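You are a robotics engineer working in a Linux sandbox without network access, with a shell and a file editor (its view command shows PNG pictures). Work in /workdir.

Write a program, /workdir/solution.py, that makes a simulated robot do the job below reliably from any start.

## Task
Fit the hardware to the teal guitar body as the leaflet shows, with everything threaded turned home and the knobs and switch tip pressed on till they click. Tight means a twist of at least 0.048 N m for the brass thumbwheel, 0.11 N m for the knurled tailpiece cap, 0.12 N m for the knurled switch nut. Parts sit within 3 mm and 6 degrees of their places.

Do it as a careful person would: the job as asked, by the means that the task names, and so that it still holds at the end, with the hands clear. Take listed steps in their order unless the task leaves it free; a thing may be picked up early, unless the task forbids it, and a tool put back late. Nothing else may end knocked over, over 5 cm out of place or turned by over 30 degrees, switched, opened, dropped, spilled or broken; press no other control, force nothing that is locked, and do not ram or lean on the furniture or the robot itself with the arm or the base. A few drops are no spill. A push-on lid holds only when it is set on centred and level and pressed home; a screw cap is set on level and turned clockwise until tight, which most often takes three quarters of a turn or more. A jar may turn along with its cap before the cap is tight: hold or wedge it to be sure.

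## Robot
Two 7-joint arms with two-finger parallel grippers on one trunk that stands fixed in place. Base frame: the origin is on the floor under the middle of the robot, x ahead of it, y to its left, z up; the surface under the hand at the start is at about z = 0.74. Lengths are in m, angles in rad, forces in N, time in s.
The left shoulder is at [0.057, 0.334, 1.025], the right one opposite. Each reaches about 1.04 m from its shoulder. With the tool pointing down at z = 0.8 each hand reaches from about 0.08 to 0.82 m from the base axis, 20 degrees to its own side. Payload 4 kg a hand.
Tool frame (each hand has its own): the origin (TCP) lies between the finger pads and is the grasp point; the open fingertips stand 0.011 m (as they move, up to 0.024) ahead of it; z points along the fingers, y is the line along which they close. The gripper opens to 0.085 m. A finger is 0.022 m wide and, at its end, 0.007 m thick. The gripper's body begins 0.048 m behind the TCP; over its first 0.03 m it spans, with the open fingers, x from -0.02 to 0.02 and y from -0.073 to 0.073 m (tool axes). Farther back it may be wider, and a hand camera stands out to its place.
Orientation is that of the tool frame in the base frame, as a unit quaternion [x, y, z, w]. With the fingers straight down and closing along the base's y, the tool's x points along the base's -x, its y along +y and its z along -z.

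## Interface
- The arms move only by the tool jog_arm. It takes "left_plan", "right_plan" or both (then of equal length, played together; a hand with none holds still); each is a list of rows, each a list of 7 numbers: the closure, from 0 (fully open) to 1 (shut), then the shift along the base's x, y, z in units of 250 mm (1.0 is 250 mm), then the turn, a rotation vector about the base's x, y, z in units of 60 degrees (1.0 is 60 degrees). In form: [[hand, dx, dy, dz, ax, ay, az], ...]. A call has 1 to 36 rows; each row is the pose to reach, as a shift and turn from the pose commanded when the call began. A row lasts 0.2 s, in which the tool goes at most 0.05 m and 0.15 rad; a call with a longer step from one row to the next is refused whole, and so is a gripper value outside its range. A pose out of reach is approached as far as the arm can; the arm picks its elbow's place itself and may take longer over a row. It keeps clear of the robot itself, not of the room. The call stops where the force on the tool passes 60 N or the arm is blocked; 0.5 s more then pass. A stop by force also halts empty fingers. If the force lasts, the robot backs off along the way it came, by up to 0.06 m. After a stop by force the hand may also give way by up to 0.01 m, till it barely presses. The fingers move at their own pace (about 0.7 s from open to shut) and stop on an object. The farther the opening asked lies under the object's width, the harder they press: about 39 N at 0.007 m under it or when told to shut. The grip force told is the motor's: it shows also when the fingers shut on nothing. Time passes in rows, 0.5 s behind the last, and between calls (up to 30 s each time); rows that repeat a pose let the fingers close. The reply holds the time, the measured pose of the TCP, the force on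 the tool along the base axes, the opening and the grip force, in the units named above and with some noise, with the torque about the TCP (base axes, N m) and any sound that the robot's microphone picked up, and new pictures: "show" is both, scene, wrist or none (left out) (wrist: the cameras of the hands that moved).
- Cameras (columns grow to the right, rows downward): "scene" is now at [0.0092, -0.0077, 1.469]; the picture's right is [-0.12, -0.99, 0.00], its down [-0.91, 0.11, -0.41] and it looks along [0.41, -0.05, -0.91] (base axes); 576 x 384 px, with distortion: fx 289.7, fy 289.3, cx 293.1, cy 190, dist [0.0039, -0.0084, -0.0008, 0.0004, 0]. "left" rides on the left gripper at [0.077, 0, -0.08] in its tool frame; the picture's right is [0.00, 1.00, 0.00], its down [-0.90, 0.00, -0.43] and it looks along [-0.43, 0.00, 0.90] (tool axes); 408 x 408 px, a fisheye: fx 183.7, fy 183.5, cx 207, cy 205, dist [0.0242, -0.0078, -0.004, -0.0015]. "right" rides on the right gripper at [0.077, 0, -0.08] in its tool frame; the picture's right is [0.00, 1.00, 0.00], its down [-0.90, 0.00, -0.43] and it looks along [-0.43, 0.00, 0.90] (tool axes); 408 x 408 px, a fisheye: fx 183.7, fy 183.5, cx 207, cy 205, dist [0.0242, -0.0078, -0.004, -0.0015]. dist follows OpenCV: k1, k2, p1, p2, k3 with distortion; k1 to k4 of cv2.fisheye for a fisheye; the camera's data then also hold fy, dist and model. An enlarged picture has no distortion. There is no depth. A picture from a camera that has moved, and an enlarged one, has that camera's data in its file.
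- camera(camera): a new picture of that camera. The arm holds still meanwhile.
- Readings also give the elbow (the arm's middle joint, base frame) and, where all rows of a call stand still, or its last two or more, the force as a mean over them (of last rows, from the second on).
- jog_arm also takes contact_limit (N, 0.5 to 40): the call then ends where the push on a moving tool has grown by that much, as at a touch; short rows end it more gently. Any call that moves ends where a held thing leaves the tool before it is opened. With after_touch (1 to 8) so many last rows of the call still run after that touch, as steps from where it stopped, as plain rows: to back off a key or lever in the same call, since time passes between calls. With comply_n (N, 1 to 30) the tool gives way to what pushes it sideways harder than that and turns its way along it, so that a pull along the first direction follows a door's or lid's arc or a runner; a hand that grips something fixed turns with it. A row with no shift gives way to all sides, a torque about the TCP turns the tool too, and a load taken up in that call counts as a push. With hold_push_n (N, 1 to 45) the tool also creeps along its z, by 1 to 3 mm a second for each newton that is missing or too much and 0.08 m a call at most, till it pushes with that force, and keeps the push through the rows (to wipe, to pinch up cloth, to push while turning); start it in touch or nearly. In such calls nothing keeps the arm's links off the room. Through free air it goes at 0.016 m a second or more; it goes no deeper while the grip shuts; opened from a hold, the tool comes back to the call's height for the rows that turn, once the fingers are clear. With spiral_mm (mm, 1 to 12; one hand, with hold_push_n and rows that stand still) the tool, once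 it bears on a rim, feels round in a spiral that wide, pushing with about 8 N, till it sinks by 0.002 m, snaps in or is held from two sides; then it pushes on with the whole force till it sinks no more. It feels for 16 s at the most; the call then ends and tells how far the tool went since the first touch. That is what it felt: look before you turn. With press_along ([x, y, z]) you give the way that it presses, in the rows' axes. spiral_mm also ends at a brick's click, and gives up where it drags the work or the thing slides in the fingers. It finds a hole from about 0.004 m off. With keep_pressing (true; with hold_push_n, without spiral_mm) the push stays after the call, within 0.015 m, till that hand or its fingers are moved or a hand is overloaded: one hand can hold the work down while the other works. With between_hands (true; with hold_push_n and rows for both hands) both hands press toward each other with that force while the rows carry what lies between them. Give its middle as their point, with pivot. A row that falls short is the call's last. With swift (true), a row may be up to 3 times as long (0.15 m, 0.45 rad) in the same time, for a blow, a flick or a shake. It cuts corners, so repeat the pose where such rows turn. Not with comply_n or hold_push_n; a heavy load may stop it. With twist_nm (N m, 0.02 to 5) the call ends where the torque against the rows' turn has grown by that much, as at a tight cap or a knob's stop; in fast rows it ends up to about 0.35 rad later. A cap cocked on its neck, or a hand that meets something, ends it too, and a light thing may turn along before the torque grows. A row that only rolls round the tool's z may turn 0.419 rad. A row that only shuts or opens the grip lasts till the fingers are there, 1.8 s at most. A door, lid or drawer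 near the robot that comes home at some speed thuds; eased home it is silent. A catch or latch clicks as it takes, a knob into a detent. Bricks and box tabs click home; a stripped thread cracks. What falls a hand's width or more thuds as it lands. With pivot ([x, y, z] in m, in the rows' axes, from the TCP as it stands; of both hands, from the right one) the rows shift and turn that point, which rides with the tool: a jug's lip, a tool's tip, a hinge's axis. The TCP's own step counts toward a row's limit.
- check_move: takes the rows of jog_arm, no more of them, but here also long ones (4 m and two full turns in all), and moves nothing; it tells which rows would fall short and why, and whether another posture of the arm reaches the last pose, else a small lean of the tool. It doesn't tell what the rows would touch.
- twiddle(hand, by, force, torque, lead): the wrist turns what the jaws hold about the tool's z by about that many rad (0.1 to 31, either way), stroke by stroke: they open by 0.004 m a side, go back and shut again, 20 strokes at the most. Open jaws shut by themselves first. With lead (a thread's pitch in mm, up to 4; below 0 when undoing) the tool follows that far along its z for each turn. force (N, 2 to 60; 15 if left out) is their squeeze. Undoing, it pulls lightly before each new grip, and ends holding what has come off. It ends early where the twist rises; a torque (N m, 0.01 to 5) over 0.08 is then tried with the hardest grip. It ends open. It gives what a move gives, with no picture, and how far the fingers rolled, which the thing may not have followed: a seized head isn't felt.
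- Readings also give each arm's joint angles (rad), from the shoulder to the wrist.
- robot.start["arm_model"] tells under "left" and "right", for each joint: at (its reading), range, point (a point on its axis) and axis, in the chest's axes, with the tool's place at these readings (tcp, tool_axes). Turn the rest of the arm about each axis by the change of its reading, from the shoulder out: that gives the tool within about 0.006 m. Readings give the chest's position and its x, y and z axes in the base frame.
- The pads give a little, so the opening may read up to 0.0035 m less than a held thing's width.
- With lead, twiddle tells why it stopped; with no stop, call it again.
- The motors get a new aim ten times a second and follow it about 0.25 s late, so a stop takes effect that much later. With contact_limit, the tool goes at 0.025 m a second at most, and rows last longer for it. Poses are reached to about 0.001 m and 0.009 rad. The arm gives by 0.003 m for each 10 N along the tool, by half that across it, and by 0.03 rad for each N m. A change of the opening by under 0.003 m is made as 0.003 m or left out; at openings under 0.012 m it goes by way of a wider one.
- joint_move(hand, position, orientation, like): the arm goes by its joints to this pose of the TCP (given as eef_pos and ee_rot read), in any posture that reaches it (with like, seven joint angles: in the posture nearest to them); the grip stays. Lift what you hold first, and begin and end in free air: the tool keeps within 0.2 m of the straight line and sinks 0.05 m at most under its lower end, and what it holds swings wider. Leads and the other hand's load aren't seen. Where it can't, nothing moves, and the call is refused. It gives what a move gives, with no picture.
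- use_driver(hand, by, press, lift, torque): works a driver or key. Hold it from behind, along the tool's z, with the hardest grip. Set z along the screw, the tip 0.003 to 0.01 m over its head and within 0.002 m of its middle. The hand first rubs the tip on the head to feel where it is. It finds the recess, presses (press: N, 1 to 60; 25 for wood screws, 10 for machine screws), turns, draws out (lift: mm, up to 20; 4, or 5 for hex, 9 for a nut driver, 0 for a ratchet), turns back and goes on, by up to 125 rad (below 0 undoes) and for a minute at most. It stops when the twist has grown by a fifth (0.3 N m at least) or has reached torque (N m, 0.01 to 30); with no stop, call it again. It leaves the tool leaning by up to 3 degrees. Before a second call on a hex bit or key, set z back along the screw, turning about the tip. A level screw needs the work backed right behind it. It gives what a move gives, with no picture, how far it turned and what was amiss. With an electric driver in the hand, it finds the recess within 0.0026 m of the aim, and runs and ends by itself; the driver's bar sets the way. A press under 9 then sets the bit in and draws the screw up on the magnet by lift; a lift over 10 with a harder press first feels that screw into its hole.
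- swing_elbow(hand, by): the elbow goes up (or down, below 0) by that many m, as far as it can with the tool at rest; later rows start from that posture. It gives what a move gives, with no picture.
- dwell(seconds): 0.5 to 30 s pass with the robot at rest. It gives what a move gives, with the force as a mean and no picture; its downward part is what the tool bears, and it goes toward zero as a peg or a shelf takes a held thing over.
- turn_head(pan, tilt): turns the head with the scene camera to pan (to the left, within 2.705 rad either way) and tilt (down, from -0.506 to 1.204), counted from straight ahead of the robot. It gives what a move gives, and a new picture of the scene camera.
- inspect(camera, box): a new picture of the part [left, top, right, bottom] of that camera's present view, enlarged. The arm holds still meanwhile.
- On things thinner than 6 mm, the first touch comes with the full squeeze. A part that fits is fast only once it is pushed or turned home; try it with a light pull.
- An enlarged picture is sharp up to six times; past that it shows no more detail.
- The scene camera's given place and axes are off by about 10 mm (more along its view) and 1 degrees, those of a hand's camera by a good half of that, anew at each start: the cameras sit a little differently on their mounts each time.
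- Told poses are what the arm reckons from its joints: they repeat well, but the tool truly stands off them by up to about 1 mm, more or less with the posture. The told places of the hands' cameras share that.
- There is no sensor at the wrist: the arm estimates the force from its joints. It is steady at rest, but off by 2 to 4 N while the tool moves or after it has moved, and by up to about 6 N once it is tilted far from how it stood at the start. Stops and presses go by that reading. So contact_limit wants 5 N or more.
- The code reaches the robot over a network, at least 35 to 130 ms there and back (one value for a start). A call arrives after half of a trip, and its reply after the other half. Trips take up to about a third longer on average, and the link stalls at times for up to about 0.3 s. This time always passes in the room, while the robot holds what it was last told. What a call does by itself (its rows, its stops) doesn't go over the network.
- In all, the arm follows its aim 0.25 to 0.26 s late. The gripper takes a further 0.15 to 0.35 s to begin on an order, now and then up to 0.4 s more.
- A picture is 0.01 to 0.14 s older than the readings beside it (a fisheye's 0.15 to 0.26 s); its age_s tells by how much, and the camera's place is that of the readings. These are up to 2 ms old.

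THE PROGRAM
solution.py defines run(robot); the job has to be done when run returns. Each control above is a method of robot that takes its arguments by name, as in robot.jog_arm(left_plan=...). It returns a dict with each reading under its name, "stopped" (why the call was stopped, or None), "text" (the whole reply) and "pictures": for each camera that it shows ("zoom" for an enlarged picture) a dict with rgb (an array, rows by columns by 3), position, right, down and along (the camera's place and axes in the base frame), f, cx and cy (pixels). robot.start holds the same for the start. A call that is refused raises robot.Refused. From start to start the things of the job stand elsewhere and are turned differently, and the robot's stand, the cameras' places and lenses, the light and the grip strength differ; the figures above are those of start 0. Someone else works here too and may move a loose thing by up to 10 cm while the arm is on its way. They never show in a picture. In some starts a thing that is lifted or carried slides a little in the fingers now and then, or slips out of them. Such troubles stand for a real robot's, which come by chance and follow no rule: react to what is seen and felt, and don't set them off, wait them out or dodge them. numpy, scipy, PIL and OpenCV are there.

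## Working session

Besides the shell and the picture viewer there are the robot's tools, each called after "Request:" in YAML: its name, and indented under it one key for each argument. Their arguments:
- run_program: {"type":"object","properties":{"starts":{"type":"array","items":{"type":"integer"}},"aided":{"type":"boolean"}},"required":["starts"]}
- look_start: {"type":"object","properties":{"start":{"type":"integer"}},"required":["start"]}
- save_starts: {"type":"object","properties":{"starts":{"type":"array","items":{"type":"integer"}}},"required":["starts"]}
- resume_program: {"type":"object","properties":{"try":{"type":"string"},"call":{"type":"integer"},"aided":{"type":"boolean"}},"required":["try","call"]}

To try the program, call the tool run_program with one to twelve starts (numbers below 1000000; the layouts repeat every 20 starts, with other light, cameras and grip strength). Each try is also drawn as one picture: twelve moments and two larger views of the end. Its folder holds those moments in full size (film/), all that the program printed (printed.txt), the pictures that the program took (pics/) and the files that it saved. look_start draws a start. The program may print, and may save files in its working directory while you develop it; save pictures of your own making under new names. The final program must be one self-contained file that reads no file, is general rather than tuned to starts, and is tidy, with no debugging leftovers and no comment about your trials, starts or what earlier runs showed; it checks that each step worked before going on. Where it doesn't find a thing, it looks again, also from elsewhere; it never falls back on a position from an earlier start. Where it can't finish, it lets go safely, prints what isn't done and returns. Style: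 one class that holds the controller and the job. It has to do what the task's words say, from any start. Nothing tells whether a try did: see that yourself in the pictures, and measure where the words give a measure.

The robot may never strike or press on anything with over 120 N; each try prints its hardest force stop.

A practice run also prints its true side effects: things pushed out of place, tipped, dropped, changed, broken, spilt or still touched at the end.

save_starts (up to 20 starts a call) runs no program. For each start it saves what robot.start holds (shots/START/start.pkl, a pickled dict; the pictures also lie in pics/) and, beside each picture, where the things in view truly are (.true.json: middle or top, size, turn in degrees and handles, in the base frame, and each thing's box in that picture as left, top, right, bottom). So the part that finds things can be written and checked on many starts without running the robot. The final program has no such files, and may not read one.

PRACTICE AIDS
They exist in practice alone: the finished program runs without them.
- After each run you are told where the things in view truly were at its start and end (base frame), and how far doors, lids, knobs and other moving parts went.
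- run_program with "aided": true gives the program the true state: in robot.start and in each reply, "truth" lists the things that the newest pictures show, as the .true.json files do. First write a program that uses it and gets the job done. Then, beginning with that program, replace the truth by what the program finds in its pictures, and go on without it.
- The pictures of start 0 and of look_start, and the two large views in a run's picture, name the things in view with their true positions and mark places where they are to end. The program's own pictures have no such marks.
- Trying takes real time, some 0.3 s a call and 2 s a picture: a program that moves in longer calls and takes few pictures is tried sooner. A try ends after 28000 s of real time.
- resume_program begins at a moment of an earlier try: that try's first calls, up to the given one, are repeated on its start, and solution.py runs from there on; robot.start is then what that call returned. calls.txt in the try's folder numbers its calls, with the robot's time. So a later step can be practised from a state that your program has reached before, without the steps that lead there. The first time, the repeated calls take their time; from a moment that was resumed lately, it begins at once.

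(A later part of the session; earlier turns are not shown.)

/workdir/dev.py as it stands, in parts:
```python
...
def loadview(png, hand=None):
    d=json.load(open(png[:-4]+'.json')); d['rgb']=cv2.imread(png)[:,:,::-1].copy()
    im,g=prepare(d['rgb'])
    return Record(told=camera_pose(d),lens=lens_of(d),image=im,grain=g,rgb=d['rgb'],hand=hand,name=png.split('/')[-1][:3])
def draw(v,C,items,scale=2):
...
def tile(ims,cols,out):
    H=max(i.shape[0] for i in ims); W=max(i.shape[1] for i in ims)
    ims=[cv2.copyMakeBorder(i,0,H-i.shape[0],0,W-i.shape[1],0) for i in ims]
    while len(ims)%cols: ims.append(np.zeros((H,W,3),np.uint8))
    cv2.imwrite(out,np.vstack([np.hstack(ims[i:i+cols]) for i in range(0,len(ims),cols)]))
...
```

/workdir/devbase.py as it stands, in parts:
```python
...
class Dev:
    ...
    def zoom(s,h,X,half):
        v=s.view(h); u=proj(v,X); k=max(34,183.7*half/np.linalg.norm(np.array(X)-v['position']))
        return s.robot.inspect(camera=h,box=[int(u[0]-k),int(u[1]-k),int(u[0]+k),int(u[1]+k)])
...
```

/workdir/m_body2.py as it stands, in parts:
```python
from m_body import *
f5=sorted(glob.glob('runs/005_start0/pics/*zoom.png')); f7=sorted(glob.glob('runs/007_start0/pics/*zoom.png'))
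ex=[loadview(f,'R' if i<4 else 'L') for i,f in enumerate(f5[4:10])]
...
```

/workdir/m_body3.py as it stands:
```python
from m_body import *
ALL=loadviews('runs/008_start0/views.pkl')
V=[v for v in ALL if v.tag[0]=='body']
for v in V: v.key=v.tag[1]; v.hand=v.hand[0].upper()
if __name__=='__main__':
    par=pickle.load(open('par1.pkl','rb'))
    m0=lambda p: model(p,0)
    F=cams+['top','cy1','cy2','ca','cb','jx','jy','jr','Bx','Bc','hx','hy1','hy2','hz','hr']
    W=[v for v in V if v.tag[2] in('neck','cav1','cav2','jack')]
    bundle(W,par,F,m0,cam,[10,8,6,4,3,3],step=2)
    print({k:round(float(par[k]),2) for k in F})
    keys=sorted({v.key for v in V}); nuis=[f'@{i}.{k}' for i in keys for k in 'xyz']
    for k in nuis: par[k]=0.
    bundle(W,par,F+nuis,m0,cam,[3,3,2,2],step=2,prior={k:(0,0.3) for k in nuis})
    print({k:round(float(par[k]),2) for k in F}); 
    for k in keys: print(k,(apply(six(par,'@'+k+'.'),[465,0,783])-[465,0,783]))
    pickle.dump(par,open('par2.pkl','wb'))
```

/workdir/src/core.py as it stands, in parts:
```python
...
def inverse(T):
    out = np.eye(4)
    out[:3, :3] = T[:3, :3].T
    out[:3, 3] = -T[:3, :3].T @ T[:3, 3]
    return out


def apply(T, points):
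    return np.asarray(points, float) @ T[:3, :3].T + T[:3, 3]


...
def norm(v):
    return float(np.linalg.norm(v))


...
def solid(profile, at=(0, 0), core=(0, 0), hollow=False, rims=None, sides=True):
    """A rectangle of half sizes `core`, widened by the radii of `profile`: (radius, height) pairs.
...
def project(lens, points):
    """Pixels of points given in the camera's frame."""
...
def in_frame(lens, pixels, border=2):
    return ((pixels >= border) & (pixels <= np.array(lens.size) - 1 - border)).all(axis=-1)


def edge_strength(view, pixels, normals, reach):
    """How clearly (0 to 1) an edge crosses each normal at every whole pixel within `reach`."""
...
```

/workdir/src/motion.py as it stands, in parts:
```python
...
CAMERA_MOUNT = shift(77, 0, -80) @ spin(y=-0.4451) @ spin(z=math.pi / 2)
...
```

View /workdir/pics/b.png

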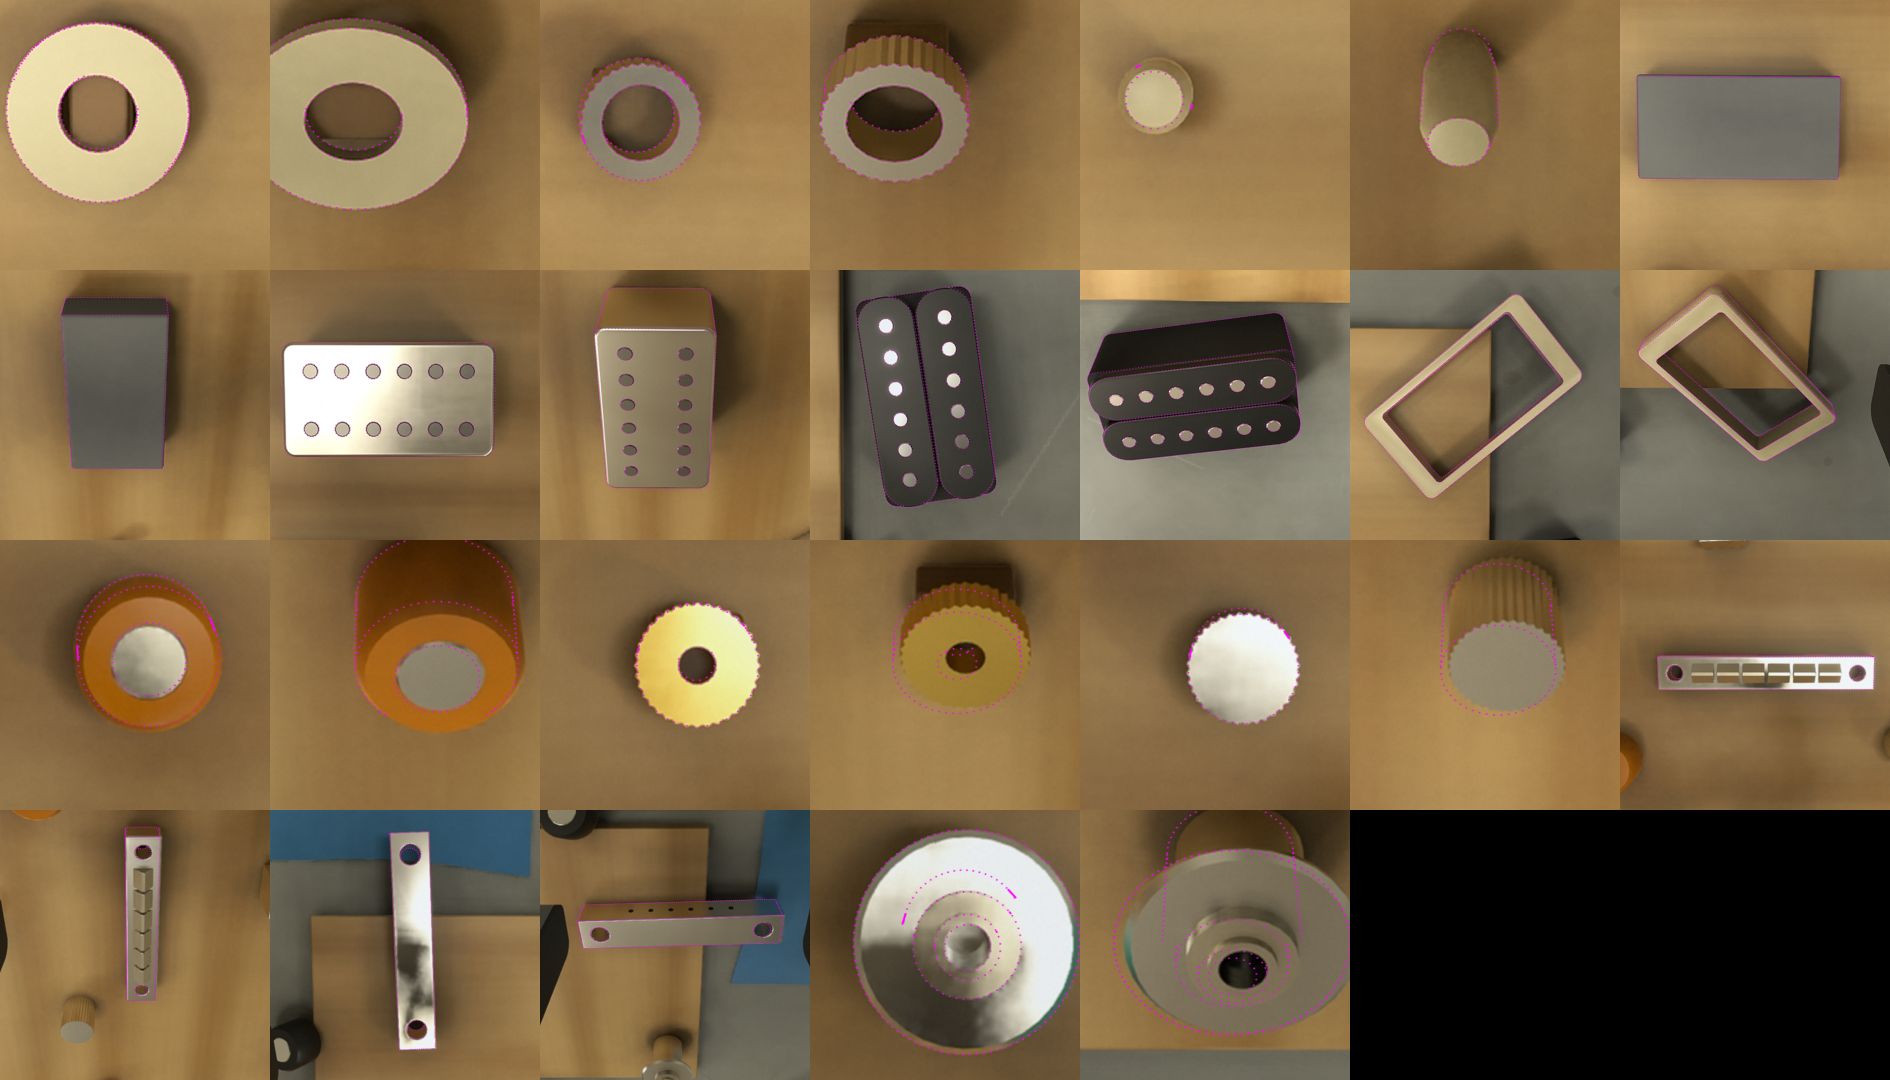

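```bash
cd /workdir
cat > m_fing.py <<'E'
from m_body3 import *
par=pickle.load(open('par2.pkl','rb'))
FV=[v for v in ALL if v.tag[0]=='finger']
def tipz(w): return 11+math.sqrt(57.1**2-(w/2-4.9)**2)-43.0
ims=[]
for v in FV:
    h=v.hand[0].upper(); C=CAMERA_MOUNT@six(par,h); w=v.width; z=tipz(w)
    S=[solid([(0.01,z-37.5),(0.01,z)],at=(0,s*(w/2+2)),core=(11,2)) for s in(1,-1)]
    ims.append(cv2.convertScaleAbs(draw(v,C,[(S,np.eye(4))],2),alpha=1.8))
    print(h,w,end='; ')
tile([cv2.resize(ims[i],(600,600),interpolation=cv2.INTER_AREA) for i in(0,5,9,11,17,18)],3,'pics/a.png')
E
python3 m_fing.py
```

```text
R 85.2; R 85.2; R 70.3; R 70.3; R 55.199999999999996; R 55.199999999999996; R 40.099999999999994; R 40.099999999999994; R 25.2; R 12.0; L 85.2; L 85.2; L 70.3; L 70.3; L 55.199999999999996; L 55.199999999999996; L 40.300000000000004; L 40.300000000000004; L 25.2; L 12.5; 
```

View /workdir/pics/a.png

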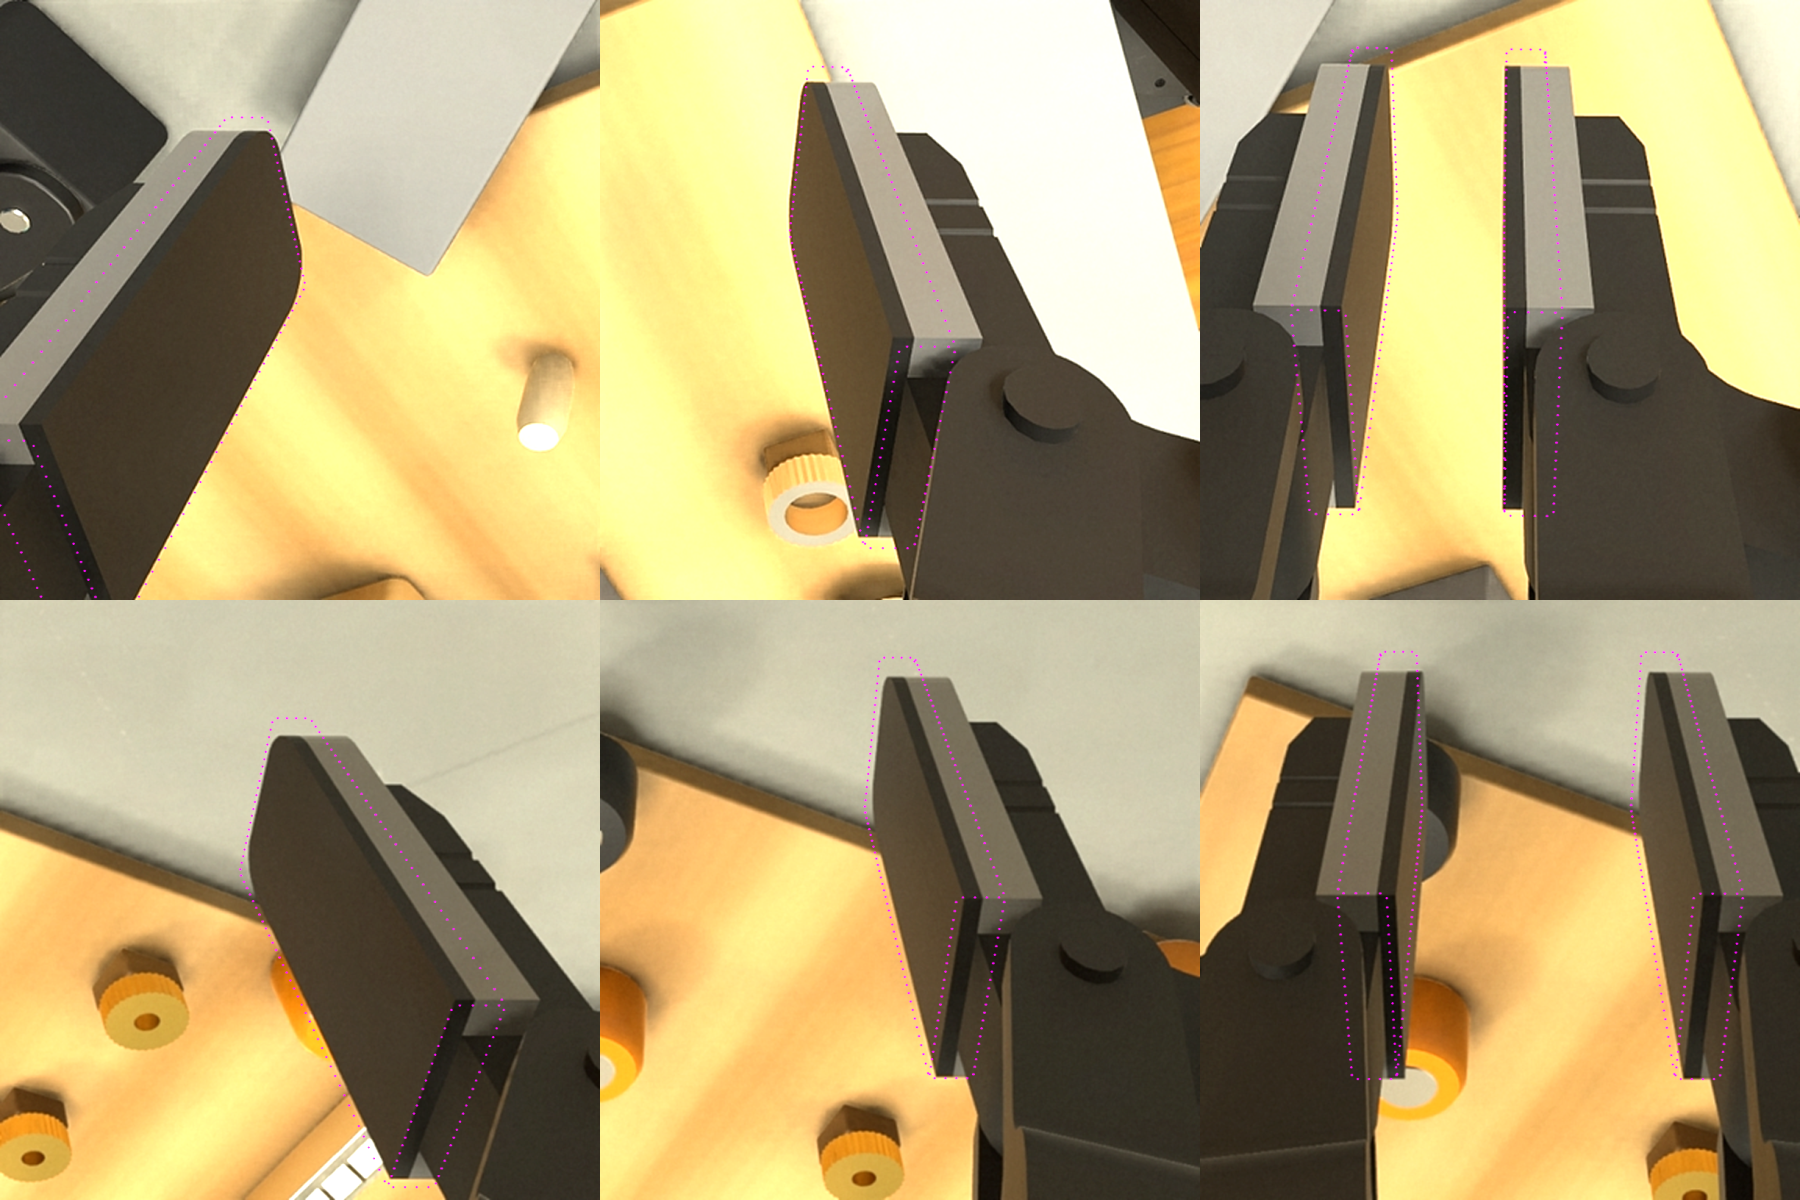

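```bash
cd /workdir; cat > m_fing.py <<'E'
from m_body3 import *
from scipy.optimize import least_squares
par=pickle.load(open('par2.pkl','rb'))
FV=[v for v in ALL if v.tag[0]=='finger']
q=dict(dz=-0.6,L=37.2,hw=11.,yi=0.,ym=1.7,yo=6.5,cr=1.2,link=57.1,y0=4.9)
for h in 'LR':
    for k in 'xyzabc': q[h+k]=par[h+k]
def segs(q,w):
    z=11+q['dz']+math.sqrt(q['link']**2-(w/2-q['y0'])**2)-math.sqrt(q['link']**2-(42.6-q['y0'])**2); b=z-q['L']; x=q['hw']; out=[]
    for s in(1,-1):
        yi,ym,yo=[s*(w/2+q[k]) for k in('yi','ym','yo')]
        out+=[((x,ym,b),(x,ym,z-5),14),((x,yo,b),(x,yo,z-5),14),((-x,yi,b),(-x,yi,z-5),14),((x,yi,b),(x,yo,b),5),((-6,yi,z),(6,yi,z),8),((x-q['cr'],yi,z-q['cr']),(x-q['cr'],yo,z-q['cr']),5),((-x,yi,b),(-x,s*(w/2+1.7),b),2),((x,yi,b),(-x,yi,b),8)]
    P=np.vstack([np.array(a)+np.outer((np.arange(n)+.5)/n,np.subtract(c,a)) for a,c,n in out]); t=np.vstack([np.tile(np.subtract(c,a)/norm(np.subtract(c,a)),(n,1)) for a,c,n in out])
    return P,t,np.concatenate([[i%8]*n for i,(a,c,n) in enumerate(out)])
def pix(q,v,d=0):
    P,t,i=segs(q,v.width); return project(v.lens,apply(inverse(CAMERA_MOUNT@six(q,v.hand[0].upper())),P+d*t))
keys=[k for k in q if k not in('hw','y0')]; q0=dict(q)
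for reach in(14,10,8,6,4,3,3,3):
    obs=[]
    for v in FV:
        u=pix(q,v); d=pix(q,v,.1)-u; d/=np.linalg.norm(d,axis=1)[:,None]; n=d[:,::-1]*(1,-1); ok=in_frame(v.lens,u,4)
        s,off=edge_strength(v,u,n,reach+1); j=(s**2*np.exp(-.5*(off/(.6*reach))**2)).argmax(1); i=np.arange(len(j)); r=off[i,j]
        obs.append((v,u+n*r[:,None],n,ok*s[i,j]/(1+(r/(.35*reach))**2),s[i,j],ok))
    def f(x):
        p=dict(q)|dict(zip(keys,x))
        return np.concatenate([((pix(p,v)-m)*n).sum(1)*w for v,m,n,w,_,_ in obs]+[[(p[h+k]-q0[h+k])*(3 if k in 'abc' else 1.5) for h in 'LR' for k in 'xyzabc']])
    sol=least_squares(f,[q[k] for k in keys]); q.update(zip(keys,sol.x))
print({k:round(float(x),2) for k,x in q.items()}); print({k:round(float(q[k]-q0[k]),2) for k in q if k[0] in 'LR' and len(k)==2})
ids=segs(q,50)[2]
for k in range(8):
    r=np.concatenate([(((pix(q,v)-m)*n).sum(1))[(ids==k)&ok] for v,m,n,w,s,ok in obs]); s=np.concatenate([s[(ids==k)&ok] for v,m,n,w,s,ok in obs]); print(k,len(r),'med|r| %.2f'%np.median(abs(r)),'strength %.2f'%s.mean())
pickle.dump(q,open('par3.pkl','wb'))
# outline of the body
f5=sorted(glob.glob('runs/005_start0/pics/*zoom.png'))
B=six(par,'B'); gx,gy=np.meshgrid(np.arange(-180,180,.5),np.arange(-240,240,.5),indexing='ij')
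s=pickle.load(open('shots/0/start.pkl','rb')); acc=np.zeros(gx.shape); cnt=np.zeros(gx.shape)
for v in [loadview(f,'R' if i<6 else 'L') for i,f in enumerate(f5[4:10])][:0]+V:
    C=v.told@six(par,v.hand); Q=apply(inverse(C)@B,np.stack([gx,gy,np.full(gx.shape,38.)],-1)); u=project(v.lens,Q)
    rgb=cv2.remap(v.rgb,u.astype(np.float32),None,cv2.INTER_LINEAR).astype(float); ok=in_frame(v.lens,u)&(rgb.max(-1)>45)
    acc+=ok*(rgb[...,1]>rgb[...,0]*1.15); cnt+=ok
print((cnt>0).mean())
E
python3 m_fing.py
```

```text
{'dz': 1.2, 'L': 37.49, 'hw': 11.0, 'yi': 0.06, 'ym': 1.64, 'yo': 6.66, 'cr': 1.41, 'link': 59.18, 'y0': 4.9, 'Lx': -4.34, 'Ly': 0.61, 'Lz': -2.36, 'La': -1.12, 'Lb': 0.51, 'Lc': -0.41, 'Rx': 5.32, 'Ry': 2.96, 'Rz': 6.61, 'Ra': 0.28, 'Rb': 0.35, 'Rc': -1.95}
{'Lx': -0.77, 'Ly': -0.55, 'Lz': -0.06, 'La': 0.18, 'Lb': -0.02, 'Lc': -0.08, 'Rx': 0.33, 'Ry': -0.19, 'Rz': -0.29, 'Ra': -0.08, 'Rb': -0.08, 'Rc': 0.08}
0 336 med|r| 0.16 strength 0.91
1 327 med|r| 0.18 strength 0.90
2 334 med|r| 0.18 strength 0.93
3 115 med|r| 0.22 strength 0.80
4 192 med|r| 0.20 strength 0.93
5 120 med|r| 0.14 strength 0.90
6 44 med|r| 0.30 strength 0.95
7 189 med|r| 0.27 strength 0.83
0.7320703125
```

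```bash
cd /workdir; cat > m_outline.py <<'E'
from m_body3 import *
par=pickle.load(open('par2.pkl','rb'))|pickle.load(open('par3.pkl','rb'))
f5=sorted(glob.glob('runs/005_start0/pics/*zoom.png'))
B=six(par,'B'); gx,gy=np.meshgrid(np.arange(-180,180,.5),np.arange(-240,240,.5),indexing='ij')
acc=np.zeros(gx.shape); cnt=np.zeros(gx.shape)
fish=[loadview('shots/0/pics/000_left.png','L'),loadview('shots/0/pics/000_right.png','R')]
for v in fish+[loadview(f,'R') for f in sorted(glob.glob('runs/003_start0/pics/*zoom.png'))[1:]]+V:
    C=v.told@six(par,v.hand); Q=apply(inverse(C)@B,np.stack([gx,gy,np.full(gx.shape,38.)],-1)); u=project(v.lens,Q)
    rgb=cv2.remap(v.rgb,u.astype(np.float32),None,cv2.INTER_LINEAR).astype(float); ok=in_frame(v.lens,u)&(rgb.max(-1)>55)&(rgb.min(-1)<200)
    acc+=ok*(rgb[...,1]>rgb[...,0]*1.2); cnt+=ok
m=((acc/np.maximum(cnt,1))>0.6).astype(np.uint8)
m[(abs(gx)<29)&(gy>-168)&(gy<60)]=1
m=(cv2.GaussianBlur(m*1.,(0,0),3)>.5).astype(np.uint8)
c=max(cv2.findContours(m,cv2.RETR_EXTERNAL,cv2.CHAIN_APPROX_NONE)[0],key=cv2.contourArea)
a=cv2.approxPolyDP(c,2.6,True)[:,0]; P=np.c_[a[:,1]*.5-180,a[:,0]*.5-240].round().astype(int)
print(len(P),[tuple(map(int,p)) for p in P],P.min(0),P.max(0))
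im=cv2.cvtColor((acc/np.maximum(cnt,1)*255).astype(np.uint8),cv2.COLOR_GRAY2BGR); cv2.polylines(im,[a],True,(0,0,255),1); cv2.imwrite('pics/a.png',cv2.resize(im,None,fx=.7,fy=.7,interpolation=cv2.INTER_AREA))
def onz(v,u,w,z):
    C=v.told@six(par,v.hand); r=C[:3,:3]@[(u-v.lens.cx)/v.lens.fx,(w-v.lens.cy)/v.lens.fy,1]; return C[:3,3]+r*(z-C[2,3])/r[2]
L=lambda n,h: loadview(f'runs/005_start0/pics/{n}_zoom.png',h)
print('right board',onz(L('004','R'),350,200,748),onz(L('004','R'),100,311,748),onz(L('009','R'),215,100,748),onz(L('007','R'),173,350,748))
print('left board',onz(L('023','L'),84,100,748),onz(L('025','L'),22,242,748),onz(L('028','L'),300,66,748))
w=[v for v in ALL if v.tag[:2]==('part','washer')][0]; w.hand='R'; print('near corner right',onz(w,50,338,748))
E
python3 m_outline.py
```

```text
57 [(-86, 206), (-118, 186), (-138, 166), (-153, 136), (-158, 115), (-158, 94), (-154, 71), (-132, 6), (-128, -18), (-126, -48), (-131, -119), (-124, -148), (-116, -156), (-110, -158), (-100, -156), (-87, -145), (-74, -128), (-62, -125), (-52, -128), (-46, -134), (-40, -146), (-36, -166), (-30, -172), (-26, -168), (24, -168), (30, -174), (33, -172), (40, -160), (43, -156), (48, -155), (58, -160), (69, -172), (78, -200), (85, -212), (92, -219), (98, -219), (108, -212), (119, -198), (128, -170), (128, -142), (110, -70), (108, -44), (114, -16), (144, 39), (156, 74), (158, 95), (158, 112), (154, 131), (148, 148), (134, 169), (120, 182), (106, 192), (88, 202), (44, 216), (22, 220), (-16, 220), (-55, 214)] [-158 -219] [158 220]
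right board [ 568.58 -260.55  748.  ] [ 618.89 -370.67  748.  ] [ 496.69 -460.34  748.  ] [ 465.6  -458.08  748.  ]
left board [413.94 231.36 748.  ] [618.09 233.   748.  ] [299.91 430.15 748.  ]
near corner right [ 299.35 -261.82  748.  ]
```

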